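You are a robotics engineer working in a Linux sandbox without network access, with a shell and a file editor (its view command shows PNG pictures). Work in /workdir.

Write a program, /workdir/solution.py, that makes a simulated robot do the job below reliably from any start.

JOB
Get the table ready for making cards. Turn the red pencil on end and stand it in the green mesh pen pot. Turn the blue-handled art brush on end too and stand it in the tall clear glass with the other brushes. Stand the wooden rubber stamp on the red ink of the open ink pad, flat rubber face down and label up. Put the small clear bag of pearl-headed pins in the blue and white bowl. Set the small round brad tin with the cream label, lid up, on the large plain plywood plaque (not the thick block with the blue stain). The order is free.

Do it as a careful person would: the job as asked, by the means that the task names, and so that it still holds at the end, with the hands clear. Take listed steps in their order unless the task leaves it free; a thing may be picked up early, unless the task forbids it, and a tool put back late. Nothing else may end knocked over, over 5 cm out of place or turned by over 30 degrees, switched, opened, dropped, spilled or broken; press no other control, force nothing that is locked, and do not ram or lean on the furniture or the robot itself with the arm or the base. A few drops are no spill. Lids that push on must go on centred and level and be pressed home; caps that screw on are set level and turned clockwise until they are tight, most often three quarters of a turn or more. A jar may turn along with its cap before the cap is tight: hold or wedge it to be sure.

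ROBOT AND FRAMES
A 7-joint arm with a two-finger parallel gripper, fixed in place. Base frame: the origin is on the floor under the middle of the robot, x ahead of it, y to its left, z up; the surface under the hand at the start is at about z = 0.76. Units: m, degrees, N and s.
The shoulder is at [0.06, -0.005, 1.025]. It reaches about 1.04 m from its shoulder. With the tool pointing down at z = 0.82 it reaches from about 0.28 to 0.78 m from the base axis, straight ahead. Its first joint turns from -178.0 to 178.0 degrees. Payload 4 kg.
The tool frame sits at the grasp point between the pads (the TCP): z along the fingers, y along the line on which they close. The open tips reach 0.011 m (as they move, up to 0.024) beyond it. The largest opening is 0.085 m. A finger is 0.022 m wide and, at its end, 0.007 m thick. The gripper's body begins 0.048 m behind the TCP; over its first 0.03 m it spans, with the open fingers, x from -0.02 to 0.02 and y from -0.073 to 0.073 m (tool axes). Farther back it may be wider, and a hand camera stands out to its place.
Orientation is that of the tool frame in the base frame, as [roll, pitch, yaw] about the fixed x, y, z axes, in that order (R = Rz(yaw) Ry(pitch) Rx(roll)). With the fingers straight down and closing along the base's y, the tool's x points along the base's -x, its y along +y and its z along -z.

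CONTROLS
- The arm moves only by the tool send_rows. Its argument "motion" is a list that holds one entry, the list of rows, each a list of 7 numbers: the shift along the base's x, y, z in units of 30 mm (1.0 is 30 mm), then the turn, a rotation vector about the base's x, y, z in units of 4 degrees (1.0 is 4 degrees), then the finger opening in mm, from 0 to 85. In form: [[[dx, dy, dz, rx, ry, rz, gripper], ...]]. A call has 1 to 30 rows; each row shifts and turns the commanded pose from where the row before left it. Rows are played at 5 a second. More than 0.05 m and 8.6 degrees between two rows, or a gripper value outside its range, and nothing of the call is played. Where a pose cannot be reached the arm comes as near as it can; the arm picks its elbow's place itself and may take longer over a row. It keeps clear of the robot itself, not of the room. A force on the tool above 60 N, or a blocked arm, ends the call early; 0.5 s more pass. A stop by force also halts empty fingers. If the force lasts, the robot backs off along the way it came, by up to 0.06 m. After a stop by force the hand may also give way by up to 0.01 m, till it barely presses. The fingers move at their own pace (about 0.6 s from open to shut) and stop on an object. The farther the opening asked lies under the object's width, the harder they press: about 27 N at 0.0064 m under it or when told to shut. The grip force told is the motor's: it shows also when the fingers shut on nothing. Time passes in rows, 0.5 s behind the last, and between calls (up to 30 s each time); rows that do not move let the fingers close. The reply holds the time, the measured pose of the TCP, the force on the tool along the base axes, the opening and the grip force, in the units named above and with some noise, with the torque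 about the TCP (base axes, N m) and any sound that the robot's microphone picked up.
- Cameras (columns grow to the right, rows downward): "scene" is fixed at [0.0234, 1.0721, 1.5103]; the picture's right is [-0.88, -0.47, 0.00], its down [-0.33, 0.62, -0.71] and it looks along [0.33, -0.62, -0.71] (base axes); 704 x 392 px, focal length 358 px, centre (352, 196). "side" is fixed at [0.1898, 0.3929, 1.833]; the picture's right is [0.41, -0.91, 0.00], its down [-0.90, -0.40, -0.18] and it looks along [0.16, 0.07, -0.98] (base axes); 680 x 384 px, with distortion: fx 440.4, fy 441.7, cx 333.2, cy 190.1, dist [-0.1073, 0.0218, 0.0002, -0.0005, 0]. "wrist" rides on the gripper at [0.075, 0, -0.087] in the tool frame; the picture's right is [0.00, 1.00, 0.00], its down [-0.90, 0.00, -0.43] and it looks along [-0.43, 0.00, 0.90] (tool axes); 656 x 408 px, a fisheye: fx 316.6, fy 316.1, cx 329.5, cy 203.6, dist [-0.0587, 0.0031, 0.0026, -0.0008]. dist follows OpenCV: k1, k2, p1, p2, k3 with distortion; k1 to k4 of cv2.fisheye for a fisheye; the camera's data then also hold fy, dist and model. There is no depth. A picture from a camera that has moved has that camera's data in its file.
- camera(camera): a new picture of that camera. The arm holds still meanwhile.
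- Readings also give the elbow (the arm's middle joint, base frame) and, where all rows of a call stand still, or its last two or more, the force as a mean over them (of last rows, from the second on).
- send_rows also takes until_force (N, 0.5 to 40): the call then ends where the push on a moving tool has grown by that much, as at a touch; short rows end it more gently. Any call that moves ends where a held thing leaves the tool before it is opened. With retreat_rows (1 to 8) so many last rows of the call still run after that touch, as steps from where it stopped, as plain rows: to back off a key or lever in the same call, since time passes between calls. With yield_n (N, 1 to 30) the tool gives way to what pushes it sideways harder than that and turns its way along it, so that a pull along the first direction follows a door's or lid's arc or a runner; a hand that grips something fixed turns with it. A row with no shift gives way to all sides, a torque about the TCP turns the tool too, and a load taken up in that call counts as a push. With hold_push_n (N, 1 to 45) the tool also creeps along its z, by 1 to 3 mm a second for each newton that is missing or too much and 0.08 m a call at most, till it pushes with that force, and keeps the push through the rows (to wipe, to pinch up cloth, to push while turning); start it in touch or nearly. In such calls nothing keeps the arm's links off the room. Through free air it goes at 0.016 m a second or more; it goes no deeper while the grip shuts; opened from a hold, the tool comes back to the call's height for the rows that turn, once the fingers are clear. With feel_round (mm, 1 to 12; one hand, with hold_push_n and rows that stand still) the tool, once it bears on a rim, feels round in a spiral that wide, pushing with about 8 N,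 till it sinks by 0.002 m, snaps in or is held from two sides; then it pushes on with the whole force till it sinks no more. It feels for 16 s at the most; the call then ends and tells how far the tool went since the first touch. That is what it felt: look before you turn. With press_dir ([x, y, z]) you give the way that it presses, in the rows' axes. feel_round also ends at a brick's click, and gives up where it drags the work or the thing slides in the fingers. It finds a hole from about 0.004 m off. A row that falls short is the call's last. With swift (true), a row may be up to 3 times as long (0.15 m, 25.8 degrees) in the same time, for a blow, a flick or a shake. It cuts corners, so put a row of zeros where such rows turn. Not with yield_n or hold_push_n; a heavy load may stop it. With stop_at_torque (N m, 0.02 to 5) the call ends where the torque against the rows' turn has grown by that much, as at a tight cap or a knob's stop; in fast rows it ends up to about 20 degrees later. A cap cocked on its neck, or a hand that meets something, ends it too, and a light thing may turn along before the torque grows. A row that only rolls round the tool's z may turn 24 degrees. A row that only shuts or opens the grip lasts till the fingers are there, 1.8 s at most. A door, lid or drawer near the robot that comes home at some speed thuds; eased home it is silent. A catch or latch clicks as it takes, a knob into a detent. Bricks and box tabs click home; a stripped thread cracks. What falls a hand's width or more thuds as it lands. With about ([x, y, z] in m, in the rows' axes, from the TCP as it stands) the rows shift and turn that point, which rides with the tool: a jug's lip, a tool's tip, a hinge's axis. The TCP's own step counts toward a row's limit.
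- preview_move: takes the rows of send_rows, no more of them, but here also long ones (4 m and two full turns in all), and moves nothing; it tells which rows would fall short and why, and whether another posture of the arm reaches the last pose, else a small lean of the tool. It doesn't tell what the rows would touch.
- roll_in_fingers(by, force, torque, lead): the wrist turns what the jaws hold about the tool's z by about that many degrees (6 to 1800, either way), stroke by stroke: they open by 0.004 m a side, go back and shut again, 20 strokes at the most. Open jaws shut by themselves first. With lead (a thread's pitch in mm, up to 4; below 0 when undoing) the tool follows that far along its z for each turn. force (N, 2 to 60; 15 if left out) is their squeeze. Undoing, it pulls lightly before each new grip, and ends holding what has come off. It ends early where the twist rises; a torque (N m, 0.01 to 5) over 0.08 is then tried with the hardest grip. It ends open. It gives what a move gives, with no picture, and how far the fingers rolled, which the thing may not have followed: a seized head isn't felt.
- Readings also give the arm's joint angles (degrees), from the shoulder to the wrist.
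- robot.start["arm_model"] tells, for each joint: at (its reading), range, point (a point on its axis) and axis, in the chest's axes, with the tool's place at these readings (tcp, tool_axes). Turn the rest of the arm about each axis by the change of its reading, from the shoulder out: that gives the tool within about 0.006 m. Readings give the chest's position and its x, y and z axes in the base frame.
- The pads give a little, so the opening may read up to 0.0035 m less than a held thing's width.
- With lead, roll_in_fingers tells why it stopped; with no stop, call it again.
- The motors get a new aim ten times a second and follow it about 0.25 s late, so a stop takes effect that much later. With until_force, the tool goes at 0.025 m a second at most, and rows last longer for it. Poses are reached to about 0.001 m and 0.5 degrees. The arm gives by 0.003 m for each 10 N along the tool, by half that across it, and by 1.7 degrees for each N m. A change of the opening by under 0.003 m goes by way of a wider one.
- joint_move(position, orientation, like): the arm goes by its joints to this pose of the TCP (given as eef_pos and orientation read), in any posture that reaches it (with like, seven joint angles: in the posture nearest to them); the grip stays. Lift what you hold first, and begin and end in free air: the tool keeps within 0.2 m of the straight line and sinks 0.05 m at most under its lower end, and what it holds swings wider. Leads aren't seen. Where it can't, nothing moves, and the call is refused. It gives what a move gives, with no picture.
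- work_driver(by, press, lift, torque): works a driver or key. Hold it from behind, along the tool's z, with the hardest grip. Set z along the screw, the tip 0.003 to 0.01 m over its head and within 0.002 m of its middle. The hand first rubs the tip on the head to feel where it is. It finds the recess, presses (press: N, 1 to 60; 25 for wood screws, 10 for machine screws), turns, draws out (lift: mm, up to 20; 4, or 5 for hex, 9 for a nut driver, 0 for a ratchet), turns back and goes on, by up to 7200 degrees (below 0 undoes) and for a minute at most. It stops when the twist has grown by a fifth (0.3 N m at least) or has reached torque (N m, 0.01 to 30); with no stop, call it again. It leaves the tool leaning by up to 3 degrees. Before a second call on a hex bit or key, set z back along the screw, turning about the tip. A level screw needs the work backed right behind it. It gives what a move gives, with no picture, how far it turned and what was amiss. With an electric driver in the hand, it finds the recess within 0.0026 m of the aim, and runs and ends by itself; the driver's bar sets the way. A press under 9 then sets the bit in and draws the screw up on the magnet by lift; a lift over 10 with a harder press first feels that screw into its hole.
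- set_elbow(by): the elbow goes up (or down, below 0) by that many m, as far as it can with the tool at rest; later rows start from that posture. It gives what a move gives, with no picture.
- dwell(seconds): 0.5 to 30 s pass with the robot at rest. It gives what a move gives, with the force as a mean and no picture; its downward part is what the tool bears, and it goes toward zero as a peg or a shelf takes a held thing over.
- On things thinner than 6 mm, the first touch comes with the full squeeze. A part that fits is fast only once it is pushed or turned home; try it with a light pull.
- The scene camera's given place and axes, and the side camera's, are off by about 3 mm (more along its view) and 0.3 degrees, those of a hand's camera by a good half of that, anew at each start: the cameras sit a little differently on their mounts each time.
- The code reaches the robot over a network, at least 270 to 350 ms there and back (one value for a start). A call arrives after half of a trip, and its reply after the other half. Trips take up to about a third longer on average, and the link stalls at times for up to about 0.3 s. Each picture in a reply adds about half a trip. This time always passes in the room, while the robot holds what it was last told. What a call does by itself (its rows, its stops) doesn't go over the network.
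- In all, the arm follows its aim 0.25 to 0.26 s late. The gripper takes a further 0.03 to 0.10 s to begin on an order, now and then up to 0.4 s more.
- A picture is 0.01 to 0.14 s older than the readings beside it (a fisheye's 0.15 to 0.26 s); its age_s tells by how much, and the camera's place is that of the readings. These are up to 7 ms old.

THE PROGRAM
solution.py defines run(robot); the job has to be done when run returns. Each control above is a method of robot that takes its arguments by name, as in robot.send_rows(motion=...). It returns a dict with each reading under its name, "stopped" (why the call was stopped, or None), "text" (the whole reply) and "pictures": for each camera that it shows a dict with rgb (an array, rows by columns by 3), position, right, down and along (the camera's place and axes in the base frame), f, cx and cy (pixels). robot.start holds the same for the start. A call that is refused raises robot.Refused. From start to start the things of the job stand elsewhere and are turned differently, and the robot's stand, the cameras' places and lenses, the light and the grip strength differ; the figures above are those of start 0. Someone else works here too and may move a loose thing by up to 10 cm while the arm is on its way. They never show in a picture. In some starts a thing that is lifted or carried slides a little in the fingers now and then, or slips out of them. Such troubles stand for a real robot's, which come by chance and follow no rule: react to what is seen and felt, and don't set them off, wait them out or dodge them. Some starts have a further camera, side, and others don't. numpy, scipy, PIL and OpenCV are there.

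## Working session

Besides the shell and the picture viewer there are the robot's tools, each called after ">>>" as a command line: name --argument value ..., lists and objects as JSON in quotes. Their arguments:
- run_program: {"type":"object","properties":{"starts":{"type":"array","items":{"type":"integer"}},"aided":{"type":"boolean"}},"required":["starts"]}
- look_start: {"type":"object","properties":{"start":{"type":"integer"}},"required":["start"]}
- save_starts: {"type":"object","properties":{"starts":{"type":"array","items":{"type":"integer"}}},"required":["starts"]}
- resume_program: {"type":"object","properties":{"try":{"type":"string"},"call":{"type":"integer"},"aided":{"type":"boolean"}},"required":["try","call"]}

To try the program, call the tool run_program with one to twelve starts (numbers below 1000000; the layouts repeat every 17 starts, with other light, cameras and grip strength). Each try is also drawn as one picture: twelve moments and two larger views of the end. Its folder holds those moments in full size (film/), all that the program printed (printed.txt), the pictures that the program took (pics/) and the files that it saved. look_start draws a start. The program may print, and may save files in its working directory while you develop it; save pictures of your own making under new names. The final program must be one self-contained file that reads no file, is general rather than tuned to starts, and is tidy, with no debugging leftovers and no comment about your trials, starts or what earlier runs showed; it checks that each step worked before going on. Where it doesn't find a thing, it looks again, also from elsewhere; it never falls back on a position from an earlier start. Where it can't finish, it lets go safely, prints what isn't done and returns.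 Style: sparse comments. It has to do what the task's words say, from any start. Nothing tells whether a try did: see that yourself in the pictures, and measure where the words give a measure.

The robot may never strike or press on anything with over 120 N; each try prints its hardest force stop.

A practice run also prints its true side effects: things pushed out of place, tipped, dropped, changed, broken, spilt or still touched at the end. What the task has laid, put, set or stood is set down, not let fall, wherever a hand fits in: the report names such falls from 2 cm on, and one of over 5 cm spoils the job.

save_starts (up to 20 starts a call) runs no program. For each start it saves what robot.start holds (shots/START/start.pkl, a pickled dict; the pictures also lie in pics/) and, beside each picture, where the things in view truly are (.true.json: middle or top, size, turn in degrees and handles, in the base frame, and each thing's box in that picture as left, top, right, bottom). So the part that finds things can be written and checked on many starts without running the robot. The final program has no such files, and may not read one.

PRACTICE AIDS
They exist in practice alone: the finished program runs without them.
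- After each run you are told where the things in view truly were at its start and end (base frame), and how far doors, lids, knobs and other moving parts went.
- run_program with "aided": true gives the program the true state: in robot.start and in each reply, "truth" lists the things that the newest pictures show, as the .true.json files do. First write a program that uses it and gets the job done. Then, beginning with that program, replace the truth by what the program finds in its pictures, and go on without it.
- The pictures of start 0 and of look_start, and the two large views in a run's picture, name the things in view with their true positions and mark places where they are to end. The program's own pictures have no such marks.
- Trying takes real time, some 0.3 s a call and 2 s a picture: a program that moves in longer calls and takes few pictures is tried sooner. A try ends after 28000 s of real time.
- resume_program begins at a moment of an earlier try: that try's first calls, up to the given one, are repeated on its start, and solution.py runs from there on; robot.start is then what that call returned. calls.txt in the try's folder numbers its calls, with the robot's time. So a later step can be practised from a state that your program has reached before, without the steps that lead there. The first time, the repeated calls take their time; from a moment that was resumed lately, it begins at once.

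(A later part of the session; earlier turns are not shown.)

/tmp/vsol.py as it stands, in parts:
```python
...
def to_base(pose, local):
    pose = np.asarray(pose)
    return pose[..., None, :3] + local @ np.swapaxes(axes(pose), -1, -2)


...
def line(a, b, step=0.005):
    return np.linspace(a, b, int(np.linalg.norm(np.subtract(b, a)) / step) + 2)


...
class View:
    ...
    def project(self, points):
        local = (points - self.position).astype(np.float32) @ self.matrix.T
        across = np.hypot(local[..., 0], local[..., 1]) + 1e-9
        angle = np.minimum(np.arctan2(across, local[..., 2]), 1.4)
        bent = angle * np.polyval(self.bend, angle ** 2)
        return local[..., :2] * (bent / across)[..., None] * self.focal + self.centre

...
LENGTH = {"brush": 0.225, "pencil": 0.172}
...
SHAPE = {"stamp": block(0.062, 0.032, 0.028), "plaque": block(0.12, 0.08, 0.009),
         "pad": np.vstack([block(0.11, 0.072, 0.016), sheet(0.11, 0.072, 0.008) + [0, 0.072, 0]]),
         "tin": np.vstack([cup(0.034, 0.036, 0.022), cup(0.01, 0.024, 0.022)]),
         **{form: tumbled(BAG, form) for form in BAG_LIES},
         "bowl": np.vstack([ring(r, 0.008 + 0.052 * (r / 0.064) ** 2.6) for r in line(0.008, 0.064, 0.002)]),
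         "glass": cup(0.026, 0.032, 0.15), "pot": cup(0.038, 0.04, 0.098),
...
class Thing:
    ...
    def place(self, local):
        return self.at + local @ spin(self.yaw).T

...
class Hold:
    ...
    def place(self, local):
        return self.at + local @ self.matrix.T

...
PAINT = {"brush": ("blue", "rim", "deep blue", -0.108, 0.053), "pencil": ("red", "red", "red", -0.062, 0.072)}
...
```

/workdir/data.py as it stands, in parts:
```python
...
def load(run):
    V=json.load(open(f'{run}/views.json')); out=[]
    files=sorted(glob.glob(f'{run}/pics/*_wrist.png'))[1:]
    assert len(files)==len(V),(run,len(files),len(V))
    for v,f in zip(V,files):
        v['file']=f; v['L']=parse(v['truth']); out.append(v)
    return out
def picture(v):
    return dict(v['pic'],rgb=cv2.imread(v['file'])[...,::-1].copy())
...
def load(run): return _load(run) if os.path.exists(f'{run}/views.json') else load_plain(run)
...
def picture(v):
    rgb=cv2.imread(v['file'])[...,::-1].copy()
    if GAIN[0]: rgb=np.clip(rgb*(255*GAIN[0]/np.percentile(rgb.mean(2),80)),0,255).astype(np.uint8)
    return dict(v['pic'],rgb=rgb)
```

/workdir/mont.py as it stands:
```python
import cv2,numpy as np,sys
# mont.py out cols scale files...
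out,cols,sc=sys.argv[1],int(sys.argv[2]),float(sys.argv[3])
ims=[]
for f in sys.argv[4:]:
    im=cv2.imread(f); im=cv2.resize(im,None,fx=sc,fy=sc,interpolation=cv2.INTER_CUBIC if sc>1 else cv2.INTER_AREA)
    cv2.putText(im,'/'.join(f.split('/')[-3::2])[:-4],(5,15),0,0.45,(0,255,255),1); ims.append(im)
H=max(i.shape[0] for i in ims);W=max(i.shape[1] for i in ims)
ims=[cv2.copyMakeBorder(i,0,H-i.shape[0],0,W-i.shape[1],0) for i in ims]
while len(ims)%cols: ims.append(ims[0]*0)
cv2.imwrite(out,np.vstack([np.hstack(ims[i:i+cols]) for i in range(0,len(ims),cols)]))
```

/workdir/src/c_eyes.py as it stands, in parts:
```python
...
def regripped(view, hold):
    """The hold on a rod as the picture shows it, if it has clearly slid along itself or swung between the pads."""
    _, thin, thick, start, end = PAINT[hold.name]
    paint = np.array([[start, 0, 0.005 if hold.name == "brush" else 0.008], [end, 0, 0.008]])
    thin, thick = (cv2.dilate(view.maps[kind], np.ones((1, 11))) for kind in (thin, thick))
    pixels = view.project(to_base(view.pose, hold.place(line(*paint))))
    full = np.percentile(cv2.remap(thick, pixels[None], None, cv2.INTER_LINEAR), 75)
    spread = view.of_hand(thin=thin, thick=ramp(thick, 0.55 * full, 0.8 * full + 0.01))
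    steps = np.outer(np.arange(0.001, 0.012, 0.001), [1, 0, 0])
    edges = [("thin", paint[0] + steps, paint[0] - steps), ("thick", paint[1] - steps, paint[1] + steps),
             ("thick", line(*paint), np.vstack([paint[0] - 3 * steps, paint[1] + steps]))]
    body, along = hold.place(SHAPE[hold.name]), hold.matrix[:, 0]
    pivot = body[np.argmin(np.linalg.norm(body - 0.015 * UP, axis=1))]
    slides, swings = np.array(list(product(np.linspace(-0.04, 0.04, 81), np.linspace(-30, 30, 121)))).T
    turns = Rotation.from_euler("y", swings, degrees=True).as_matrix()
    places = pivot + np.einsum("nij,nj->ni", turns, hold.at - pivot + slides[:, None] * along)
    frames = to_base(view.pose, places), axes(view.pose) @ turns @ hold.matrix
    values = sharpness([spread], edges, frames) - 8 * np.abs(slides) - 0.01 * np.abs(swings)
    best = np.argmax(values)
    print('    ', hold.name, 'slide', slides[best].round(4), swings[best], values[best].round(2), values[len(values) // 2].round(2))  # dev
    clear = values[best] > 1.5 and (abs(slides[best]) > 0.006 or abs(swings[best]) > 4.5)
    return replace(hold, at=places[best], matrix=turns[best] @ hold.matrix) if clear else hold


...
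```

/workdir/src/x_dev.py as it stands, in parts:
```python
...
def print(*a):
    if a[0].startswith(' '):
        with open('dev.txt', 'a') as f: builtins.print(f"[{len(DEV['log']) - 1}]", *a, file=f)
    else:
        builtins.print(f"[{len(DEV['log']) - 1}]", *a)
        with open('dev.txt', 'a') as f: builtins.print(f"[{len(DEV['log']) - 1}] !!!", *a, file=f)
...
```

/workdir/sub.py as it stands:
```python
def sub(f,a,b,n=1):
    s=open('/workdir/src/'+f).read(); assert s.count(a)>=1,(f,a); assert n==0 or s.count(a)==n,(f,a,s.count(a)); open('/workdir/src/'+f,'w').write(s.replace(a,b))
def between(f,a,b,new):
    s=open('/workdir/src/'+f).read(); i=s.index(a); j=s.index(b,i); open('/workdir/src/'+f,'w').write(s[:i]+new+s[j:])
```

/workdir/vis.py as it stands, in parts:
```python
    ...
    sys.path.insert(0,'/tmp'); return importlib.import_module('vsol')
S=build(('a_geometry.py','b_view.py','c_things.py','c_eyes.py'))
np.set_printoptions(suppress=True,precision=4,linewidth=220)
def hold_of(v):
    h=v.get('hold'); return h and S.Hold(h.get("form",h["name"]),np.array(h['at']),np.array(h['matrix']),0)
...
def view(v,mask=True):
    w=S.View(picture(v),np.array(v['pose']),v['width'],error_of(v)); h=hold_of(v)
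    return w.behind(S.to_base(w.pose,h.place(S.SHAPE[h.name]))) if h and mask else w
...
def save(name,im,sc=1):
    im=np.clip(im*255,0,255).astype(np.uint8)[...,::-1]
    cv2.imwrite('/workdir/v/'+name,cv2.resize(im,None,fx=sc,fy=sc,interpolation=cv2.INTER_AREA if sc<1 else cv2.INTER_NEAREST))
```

View /workdir/v/m.png

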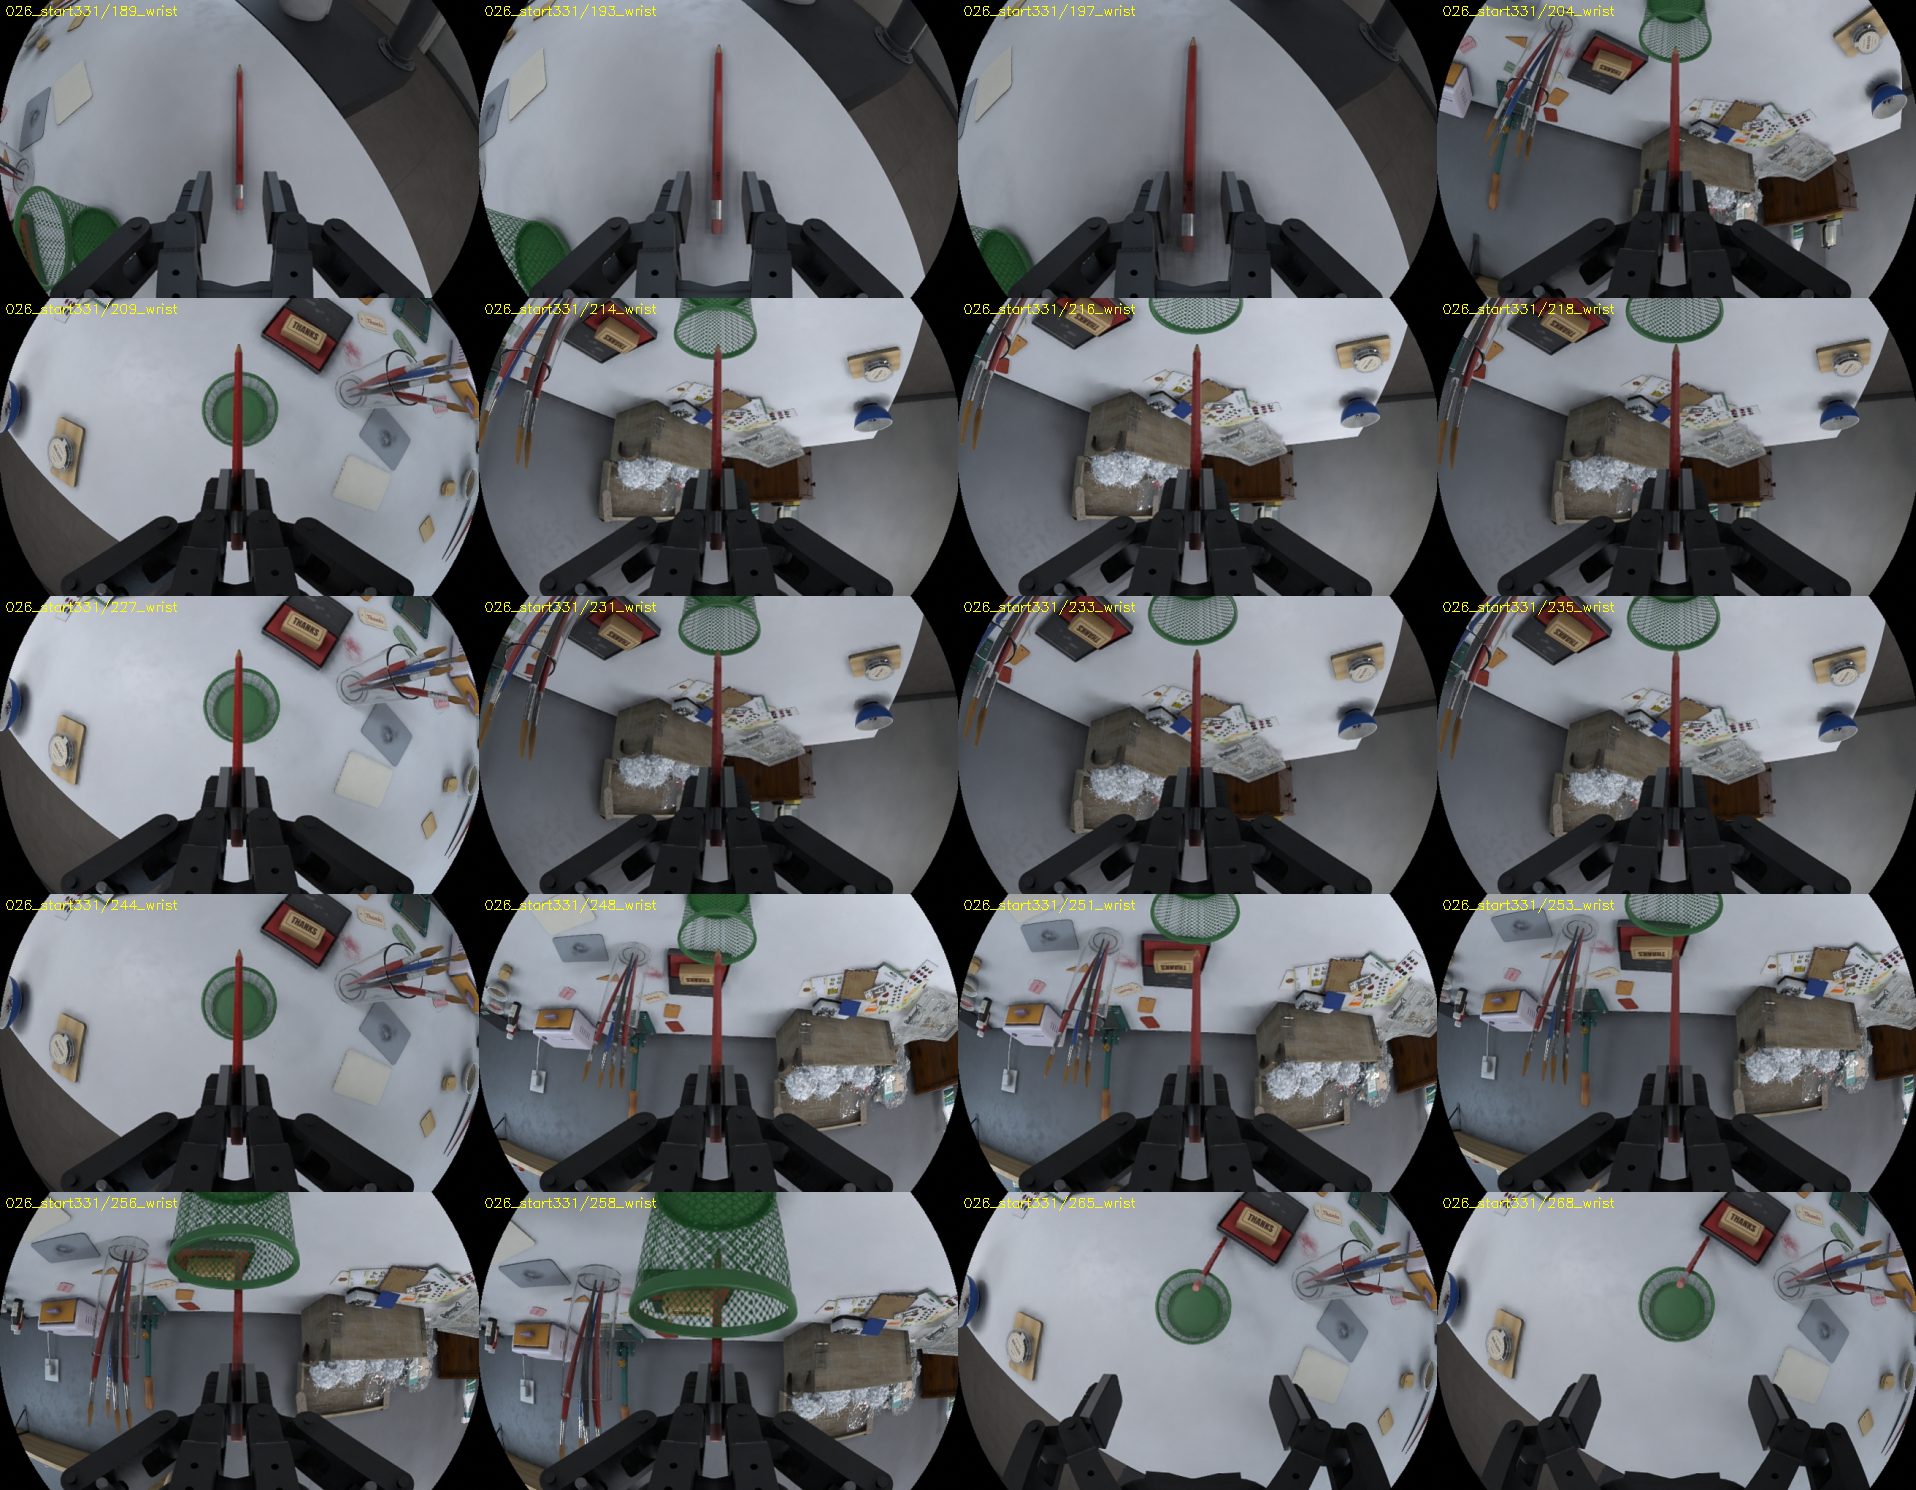

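```bash
cd /workdir; export OMP_NUM_THREADS=1 OPENBLAS_NUM_THREADS=1; cat > t65.py <<'E'
from vis import *
V=load(sys.argv[1]); ims=[]
for i in map(int,sys.argv[2:]):
    rgb=picture(V[i])['rgb'][30:400,285:365]/255.
    ims.append(cv2.resize(rgb**.6,None,fx=3,fy=3,interpolation=cv2.INTER_CUBIC))
    print(i,V[i]['hold'] and (np.round(V[i]['hold']['at'],4),np.round(V[i]['hold']['matrix'],3)[:,0]),V[i]['width'])
save('m.png',np.hstack(ims))
E
python3 t65.py runs/026_start331 46 47 48 49 52 53 58 59; grep -h "TRUE SLIDE\|pencil slide" runs/01[2-7]*/dev.txt | awk '{ if ($2=="TRUE" || $4>0.006 || $4<-0.006 || $5>4 || $5<-4) print}' | head -50
```

```text
46 None 0.0303
47 (array([ 0.0245, -0.    ,  0.0644]), array([0.668, 0.001, 0.744])) 0.0065
48 (array([ 0.0102, -0.    ,  0.0427]), array([0.771, 0.001, 0.637])) 0.0065
49 (array([ 0.0102, -0.    ,  0.0427]), array([0.771, 0.001, 0.637])) 0.0065
52 (array([ 0.0102, -0.    ,  0.0427]), array([0.771, 0.001, 0.637])) 0.0064
53 (array([ 0.0102, -0.    ,  0.0427]), array([0.771, 0.001, 0.637])) 0.0064
58 (array([ 0.0088, -0.    ,  0.0451]), array([0.706, 0.001, 0.708])) 0.0064
59 (array([ 0.0122, -0.    ,  0.0436]), array([0.787, 0.001, 0.617])) 0.0064
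[59]      TRUE SLIDE brush [ 0.0078 -0.0001 -0.0059] 76 0.0071
[78]      TRUE SLIDE pencil [-0.0053 -0.0002 -0.0057] 90 0.008
[79]      pencil slide 0.008 2.0 2.77 1.35
[54]      TRUE SLIDE brush [-0.0015 -0.014   0.011 ] 107 0.0068
[27]      TRUE SLIDE bag [ 0.006  -0.0015  0.0009] 23 0.0629
[28]      TRUE SLIDE bag [-0.0147  0.0003  0.0145] 145 0.0619
[29]      TRUE SLIDE bag [-0.0152  0.0003  0.0143] 144 0.0619
[30]      TRUE SLIDE bag [-0.0154  0.0001  0.015 ] 144 0.0619
```

View /workdir/v/m.png

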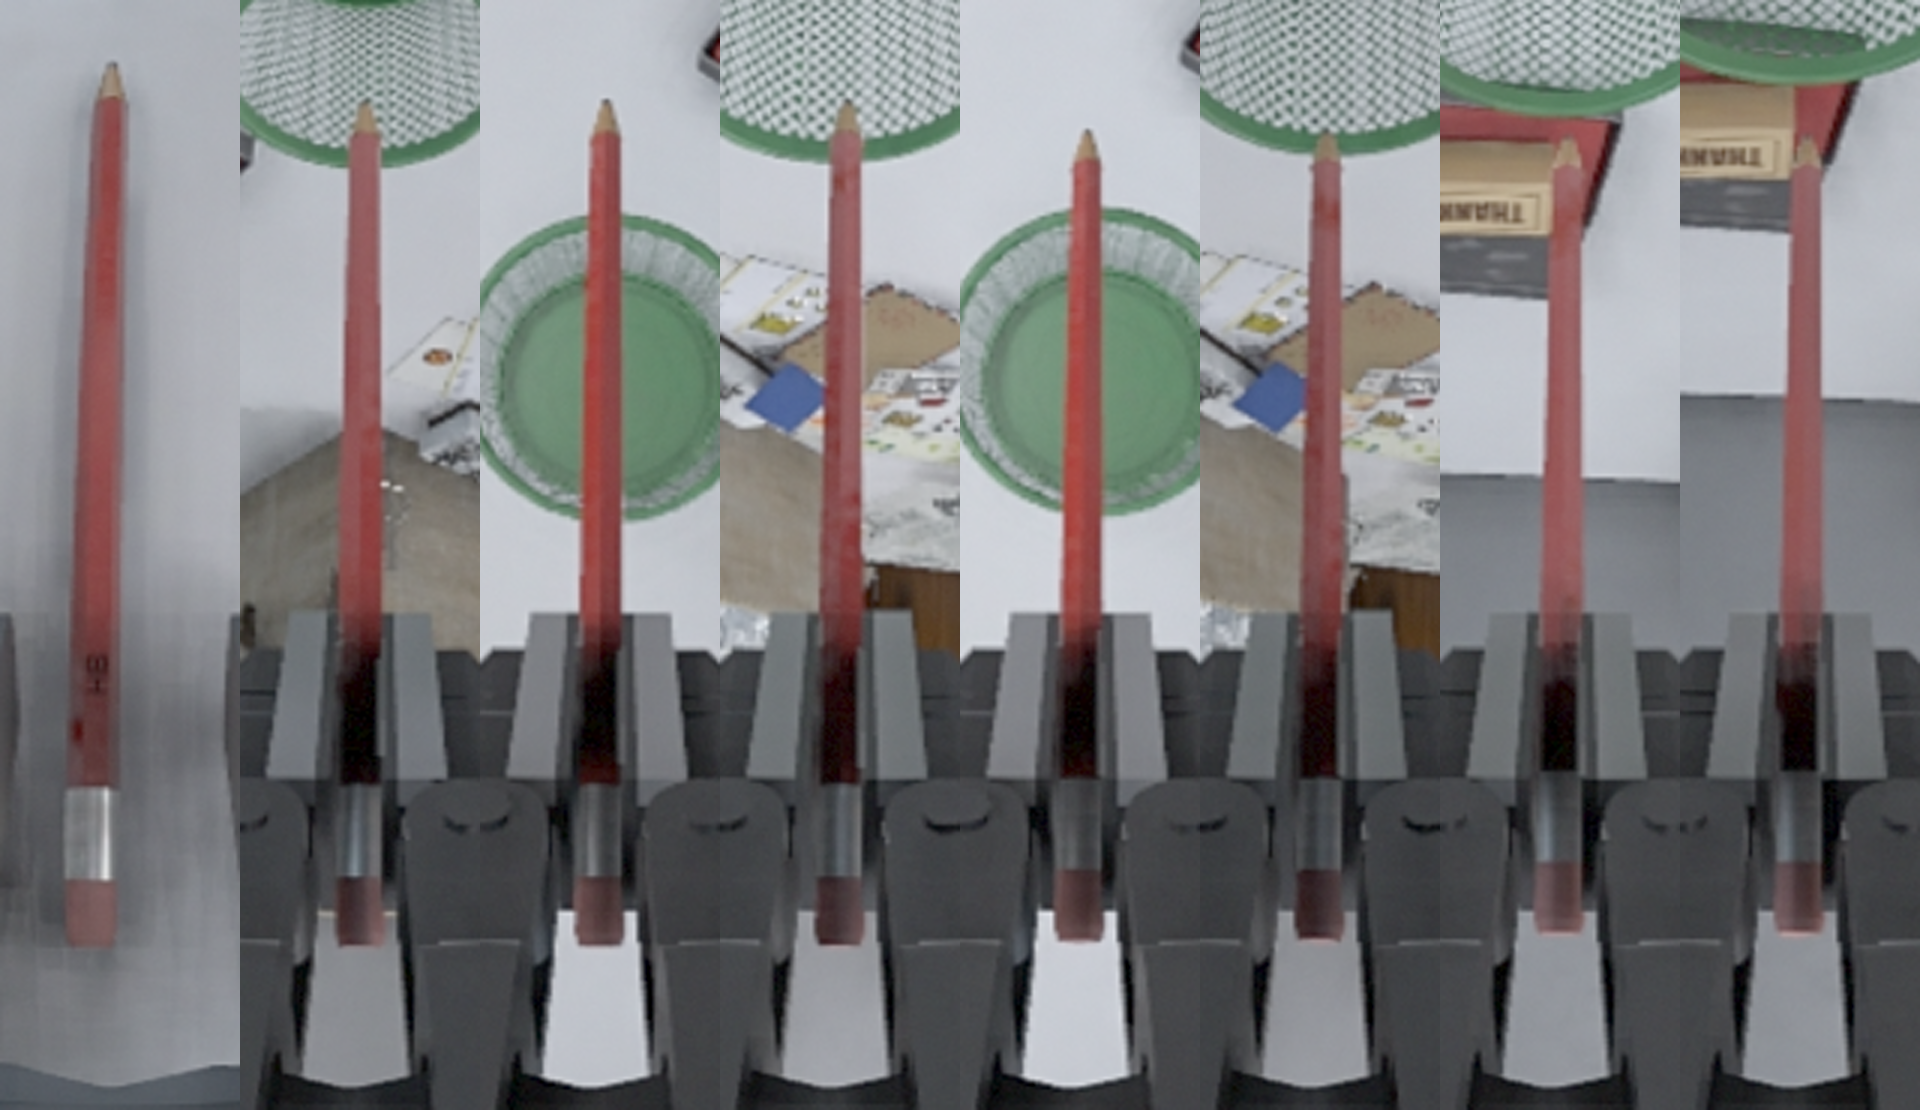

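```bash
cd /workdir; export OMP_NUM_THREADS=1 OPENBLAS_NUM_THREADS=1; cat > t66.py <<'E'
from vis import *
import matplotlib; matplotlib.use('Agg')
E
python3 t66.py 2>&1 | tail -1; cat > t66.py <<'E'
from vis import *
rows=[]
for run in sorted(glob.glob('runs/02[2-6]_*')):
    if not os.path.exists(run+'/views.json'): continue
    V=load(run)
    for name in sys.argv[1:]:
      ii=[i for i,v in enumerate(V) if v['hold'] and v['hold']['name']==name and 'aligned' in v['tag']][:1]
      for i in ii:
        v=V[i]; w=view(v,False); h=hold_of(v); L=S.LENGTH[name]/2+.02
        xs=np.arange(-L,L,.0005); 
        P=np.stack([np.column_stack([xs,0*xs+y,0*xs+.008]) for y in np.linspace(-.007,.007,22)])
        px=w.project(S.to_base(w.pose,h.place(P.reshape(-1,3)))).reshape(P.shape[:2]+(2,))
        rgb=cv2.remap(picture(v)['rgb'],px,None,cv2.INTER_LINEAR)/255.
        ms=[np.dstack([cv2.remap(w.maps[k],px,None,cv2.INTER_LINEAR)]*3) for k in set(S.PAINT[name][1:3])]
        row=np.hstack([rgb**.7]+ms); cv2.putText(row,run[-3:],(2,14),0,.4,(1,1,0)); rows.append(row); rows.append(row[:2]*0+.5)
save('m.png',np.vstack(rows),2 if len(ms)==1 else 1.2)
E
python3 t66.py pencil
```

```text
ModuleNotFoundError: No module named 'matplotlib'
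```

View /workdir/v/m.png

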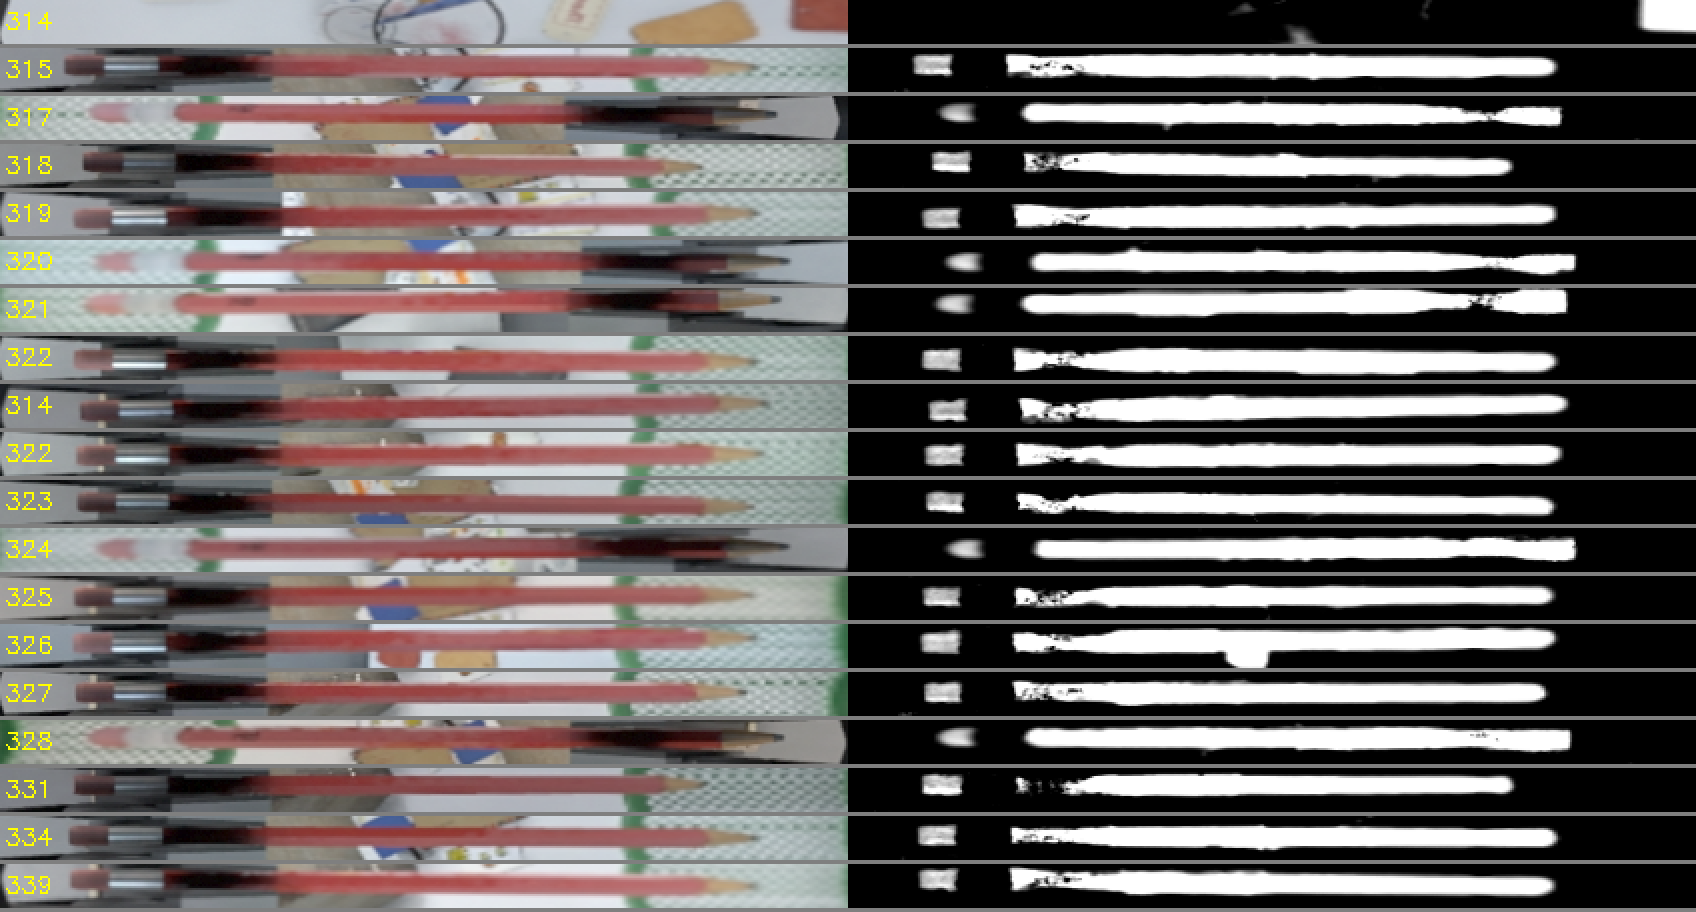

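```bash
cd /workdir; export OMP_NUM_THREADS=1 OPENBLAS_NUM_THREADS=1; python3 - <<'E'
from sub import *
sub('c_eyes.py','''    body, along = hold.place(SHAPE[hold.name]), hold.matrix[:, 0]
''','''    if hold.name == "pencil":
        eraser = line([-0.085, 0, 0.008], [-0.078, 0, 0.008], 0.001)
        edges.append(("thin", eraser, np.vstack([eraser + [0.011, 0, 0], eraser - [0.012, 0, 0]])))
    body, along = hold.place(SHAPE[hold.name]), hold.matrix[:, 0]
''')
E
python3 t66.py brush; cat > t67.py <<'E'
from vis import *
for run in sorted(glob.glob(sys.argv[1])):
    if not os.path.exists(run+'/views.json'): continue
    V=load(run); out=[]; first=None
    for i,v in enumerate(V):
        if not v['hold']: first=None
        if v['hold'] and v['hold']['name']==sys.argv[2] and 'aligned' in v['tag'] and (v['pose'][2]>1.0):
            first=first or hold_of(v)
            b=io.StringIO()
            with contextlib.redirect_stdout(b): S.regripped(view(v,False),first)
            out.append(f"[{i}]"+b.getvalue().split('slide')[1].rstrip())
    print(run[5:],*out,flush=True)
E
python3 t67.py 'runs/02*' pencil | cut -c1-330
```

```text
023_start314 [60] 0.016 10.5 1.07 0.11 [61] -0.012 -30.0 0.23 0.02 [62] 0.001 -23.5 1.06 0.16
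023_start315 [54] -0.004 1.0 3.72 2.93 [55] -0.004 0.5 3.72 2.6 [56] -0.004 0.5 3.74 2.65
023_start317 [55] -0.001 -1.0 3.48 3.4 [56] 0.0 -1.0 3.42 3.33
023_start318 [72] 0.0 -5.5 3.63 2.52 [73] 0.001 -5.5 3.36 2.27 [74] 0.0 -5.5 3.69 2.69
023_start319 [51] -0.002 0.0 3.62 3.25 [52] -0.002 0.0 3.64 3.23 [53] -0.002 0.0 3.61 3.15
023_start320 [54] 0.003 0.0 3.55 2.72 [55] 0.003 0.0 3.49 2.87 [56] 0.003 0.0 3.53 2.74
023_start321 [64] 0.001 0.0 3.52 3.39 [65] 0.0 0.0 3.51 3.51 [66] 0.001 0.0 3.55 3.4
023_start322 [97] -0.002 0.0 3.71 3.32 [98] -0.002 0.0 3.65 3.41 [99] -0.002 0.0 3.66 3.26
024_start314 [51] 0.0 0.5 3.58 3.49 [52] -0.001 0.0 3.57 3.33 [53] -0.001 0.0 3.44 3.33
024_start322 [58] -0.001 0.0 3.71 3.6 [59] -0.001 0.0 3.66 3.5 [60] -0.002 0.0 3.65 3.35
024_start323 [73] -0.001 -0.5 3.78 3.56 [74] -0.001 -0.5 3.65 3.41 [75] -0.001 -0.5 3.59 3.35
024_start324 [51] 0.003 -0.5 3.55 2.53 [52] 0.003 0.0 3.53 2.62 [53] 0.003 -0.5 3.57 2.32
024_start325 [53] -0.002 0.0 3.63 3.22 [55] -0.001 -0.5 3.63 3.32 [56] -0.001 -0.5 3.44 3.15 [57] -0.001 -0.5 3.45 3.1
024_start326 [51] -0.002 0.0 3.68 3.26 [52] -0.002 0.0 3.65 3.27 [53] -0.002 0.0 3.62 3.19
024_start327 [60] -0.002 -1.0 3.69 3.17 [61] -0.001 -1.0 3.59 3.19 [62] -0.002 -1.0 3.69 3.03 [65] -0.002 -1.0 3.49 2.86 [66] -0.002 -1.0 3.66 3.13 [67] -0.001 -1.0 3.69 3.24
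024_start328 [56] 0.002 0.0 3.6 3.23 [57] 0.001 0.0 3.54 3.34 [58] 0.002 0.0 3.57 3.25
026_start331 [47] -0.002 -4.5 3.02 1.88 [49] -0.002 -4.5 3.71 2.66 [50] -0.002 -4.5 3.75 2.61 [51] -0.001 -5.0 3.7 2.65 [53] -0.001 -9.0 3.7 2.65 [54] -0.001 -9.0 3.66 2.6 [55] -0.001 -9.0 3.72 2.64 [57] 0.001 -9.5 3.65 2.44 [58] 0.002 -3.5 3.26 2.64 [59] 0.002 0.5 3.61 3.29
026_start334 [62] -0.003 0.5 3.73 3.19 [63] -0.003 0.5 3.71 3.1 [64] -0.003 0.5 3.72 3.15
026_start339 [56] -0.003 0.0 3.61 2.98
```

View /workdir/v/m.png

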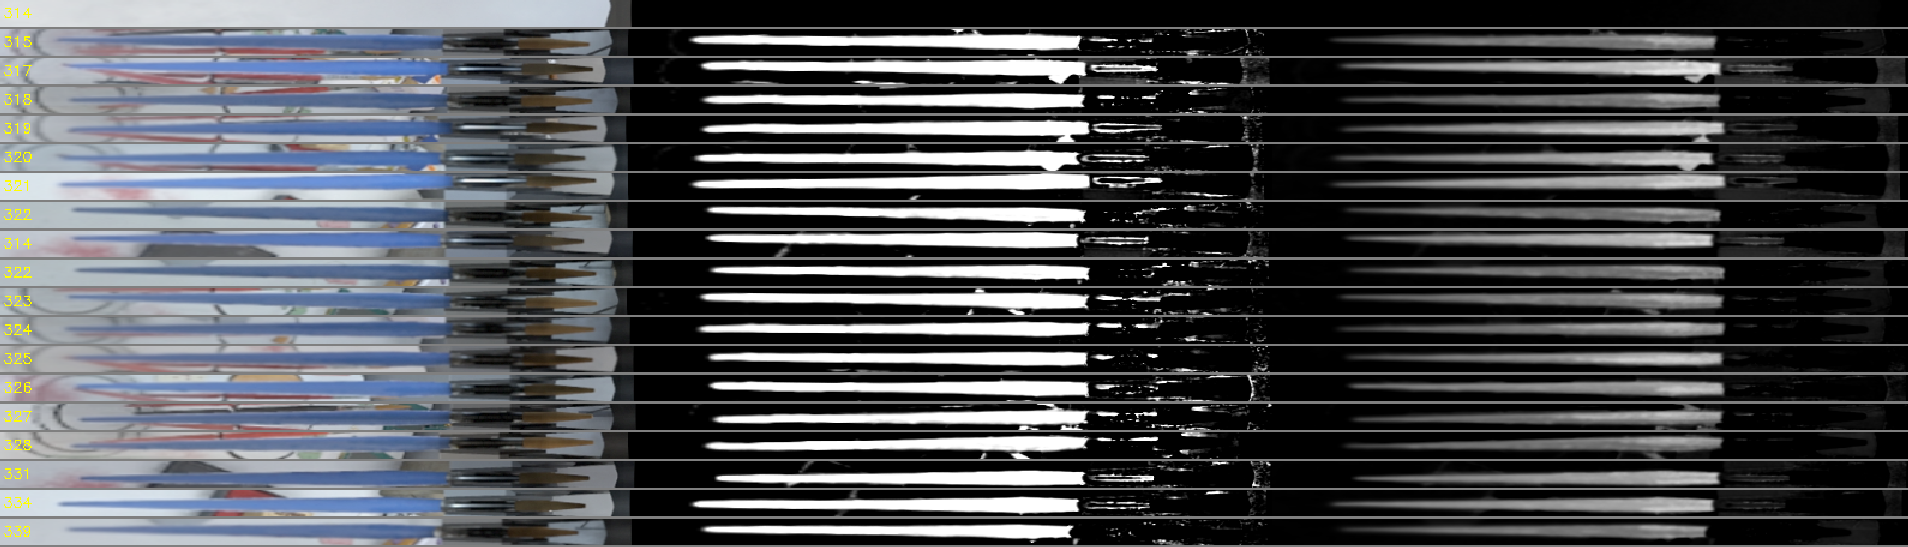

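```bash
cd /workdir; for n in pencil brush stamp tin bag; do echo $n; grep -h "landed $n" runs/01[2-9]*/dev.txt runs/02*/dev.txt | awk '{printf "%.0f\n", ($4=="None")?-99:$4*1000}' | sort -n | uniq -c | awk '{printf "%s:%s ", $2, $1}'; echo; done; grep -h "standing" runs/02*/dev.txt | awk '{print $3, $4}' | sort | awk '{a[$1]=a[$1]" "$2} END{for(k in a) print k, a[k]}'; grep -n "" runs/026_start334/dev.txt | sed -n '/refresh brush/,$p' | cut -d: -f2- | cut -c1-260 | head -50
```

```text
pencil
-4:2 -3:6 -2:6 -1:4 -0:6 0:6 1:8 2:1 12:1 30:1 
brush
-4:2 -3:2 -2:6 -1:7 -0:17 0:19 1:6 2:4 4:1 
stamp
-0:14 0:29 1:3 2:2 3:1 4:3 5:2 
tin
-0:12 0:26 1:1 2:1 
bag
-5:2 -3:3 -2:8 -1:12 -0:3 0:4 1:3 2:1 4:1 5:2 13:1 
pencil  0.0 0.0 0.0 0.08 0.38 0.4 0.4 0.4 0.41 0.42 0.5 0.52 0.58 0.62 0.64 0.69 0.69 0.71 0.72 0.74 0.75 0.76 0.77 0.78 0.79 0.81 0.82 0.86 0.86 0.87 0.88 0.89 0.89 0.9 0.9 0.91 0.92 1.0 1.0 1.0 1.0
brush  0.13 0.15 0.2 0.25 0.29 0.29 0.32 0.44 0.45 0.46 0.47 0.56 0.56 0.57 0.62 0.62 0.66 0.67 0.68 0.68 0.7 0.7 0.73 0.75 0.78 0.79 0.79 0.81 0.81 0.82 0.82 0.84 0.85 0.88 0.91 0.91
[37]      refresh brush ([0.349, 0.28, 0.76, 279.898], 1.0, 1.0, 2.69, 1.2)
[37]    grip brush [  0.363   0.198   0.784 459.898  55.      0.   ] 0.55 273.7
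[38]      refresh brush ([0.348, 0.283, 0.76, 279.236], 1.0, 1.0, 2.69, 3.6)
[39]      refresh brush ([0.348, 0.283, 0.76, 279.236], 1.0, 1.0, 2.67, 0.4)
[39]      feel: stopped in row 8: the force on the tool changed by as much as was asked; the commanded pose now lies on the row's line, as far along as the tool got [-0.0005  0.0006  0.0125] [ 0.5 -0.2  0.3]
[40]      refresh brush ([0.348, 0.283, 0.76, 279.287], 1.0, 1.0, 2.7, 0.3)
[40]      width brush 0.0068 [ 0.2 -0.3 -0.7] tilt 54.9
[40] !!! DBG 27 [   0.556    0.057    1.133 -113.777  -35.1     -0.2  ] [ 0.362  0.105  1.132  8.8   16.9   -0.3  ] [-34. -16. -40. 102. -11.  73.   4.] ["rm can: row 1 (row 1: the arm would meet the robot's body; short by 0.004 m and 6.0 degrees)"]
[40]      swing 1
[40] !!! DBG refused it found no way there; nothing moved
[40]      swing 1
[40] !!! DBG refused it found no way there; nothing moved
[40]      swing 1
[40] !!! DBG refused it found no way there; nothing moved
[40]      swing 1
[40] !!! DBG refused it found no way there; nothing moved
[40] !!! brush: the arm finds no clear way
[40]      feel: stopped in row 8: the force on the tool changed by as much as was asked; the commanded pose now lies on the row's line, as far along as the tool got [ 0.0003 -0.0005  0.0133] [ 0.4 -0.5  1.3]
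[40]      landed brush -0.0007004754192687646
[43]      refresh glass ([0.604, 0.179, 0.76, 0.0], 1.0, 1.0, 0.67, 0.3)
[43]      heads [[-0.01, 0.028, 0.22], [0.005, 0.029, 0.22], [-0.037, 0.0, 0.22]]
[44]      refresh brush ([0.348, 0.282, 0.76, 279.019], 1.0, 1.0, 2.68, 0.6)
[44]    grip brush [ 0.361  0.201  0.784 99.019 55.     0.   ] 0.55 359.1
[45]      refresh brush ([0.348, 0.286, 0.76, -80.574], 1.0, 1.0, 2.68, 3.3)
[46]      refresh brush ([0.348, 0.285, 0.76, -79.861], 1.0, 1.0, 2.66, 0.8)
[46]      feel: stopped in row 8: the force on the tool changed by as much as was asked; the commanded pose now lies on the row's line, as far along as the tool got [ 0.0008 -0.0003  0.0125] [ 0.4 -0.3  0.3]
[47]      refresh brush ([0.347, 0.285, 0.76, 278.268], 1.0, 1.0, 2.7, 1.0)
[47]      width brush 0.0069 [ 0.3 -0.2  1.6] tilt 54.9
[47]    way [   0.614    0.143    0.967 -109.12   -37.864   -5.396] 0.35 [  6.  27.  27.  68. -47.  86. -93.]
[48]      brush slide -0.003 0.5 2.77 2.16
[48]      refresh glass ([0.604, 0.177, 0.76, 0.0], 1.0, 1.0, 0.52, 1.8)
[49]      brush slide -0.003 1.0 2.81 2.05
[49]      refresh glass ([0.603, 0.177, 0.76, 0.0], 1.0, 0.96, 0.66, 0.7)
[50]      brush slide -0.002 0.5 2.79 2.29
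[50]      refresh glass ([0.603, 0.178, 0.76, 0.0], 1.0, 0.78, 0.65, 0.7)
[51]      refresh glass ([0.604, 0.177, 0.76, 0.0], 1.0, 0.81, 0.58, 0.5)
[51]      feel: stopped in row 7: the force on the tool changed by as much as was asked; the commanded pose now lies on the row's line, as far along as the tool got [0.0011 0.0012 0.0155] [ 0.  -0.2  0.3]
[51]      landed brush 0.0014906384271017314
[52]      refresh glass ([0.603, 0.177, 0.76, 0.0], 1.0, 0.8, 0.48, 0.5)
[53]      refresh glass ([0.604, 0.179, 0.76, 0.0], 1.0, 1.0, 0.66, 2.0)
[53]      standing brush 0.68 [[0.016, -0.008, 0.013], [0.008, -0.031, 0.237]]
[54]      refresh pencil ([0.292, 0.146, 0.76, 357.2], 1.0, 1.0, 2.82, 1.3)
[54]    shift pencil 1.99 [  0.06   0.     0.   -60.  ] 0.67
[54]      unwind [154. -47. 109. 115.  32.  67. 115.]
[54]      swing 1
[55]      refresh pencil ([0.292, 0.146, 0.76, 357.067], 1.0, 1.0, 2.81, 0.5)
[56]      refresh pencil ([0.292, 0.146, 0.76, 357.067], 1.0, 1.0, 2.65, 0.0)
[56]      feel: stopped in row 8: the force on the tool changed by as much as was asked; the commanded pose now lies on the row's line, as far along as the tool got [ 0.0009 -0.0005  0.012 ] [ 0.9  0.2 -0.1]
[57]      refresh pencil ([0.292, 0.146, 0.76, 357.266], 1.0, 1.0, 2.53, 0.8)
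[57]      width pencil 0.0073 [0.8 0.9 0.8] tilt 20.2
```

```bash
cd /workdir; python3 mont.py v/m.png 4 0.73 $(ls runs/025_start339/pics/*_wrist.png | sed -n '11,30p'); sed -n 30,75p runs/025_start339/calls.txt | tr '\n' ';'
```

```text
30 72.6 s send_rows;31 74.1 s send_rows;32 75.5 s send_rows;33 76.8 s preview_move;34 80.1 s send_rows;35 80.5 s camera;36 82.0 s send_rows;37 86.2 s send_rows;38 86.5 s camera;39 88.0 s send_rows;40 89.8 s send_rows;41 92.3 s send_rows;42 92.6 s camera;43 94.9 s send_rows;44 95.9 s send_rows;45 96.6 s preview_move;46 98.1 s send_rows;47 98.4 s camera;48 99.7 s preview_move;49 101.1 s send_rows;50 101.5 s camera;51 103.2 s send_rows;52 107.3 s send_rows;53 107.6 s camera;54 109.0 s send_rows;55 110.8 s send_rows;56 113.1 s send_rows;57 113.4 s camera;58 115.7 s send_rows;59 116.7 s send_rows;60 117.4 s preview_move;61 118.8 s send_rows;62 119.1 s camera;63 120.4 s preview_move;64 121.8 s send_rows;65 122.1 s camera;66 123.7 s send_rows;67 127.7 s send_rows;68 128.0 s camera;69 129.4 s send_rows;70 131.2 s send_rows;71 133.7 s send_rows;72 134.0 s camera;73 136.3 s send_rows;74 137.3 s send_rows;75 138.0 s preview_move;
```

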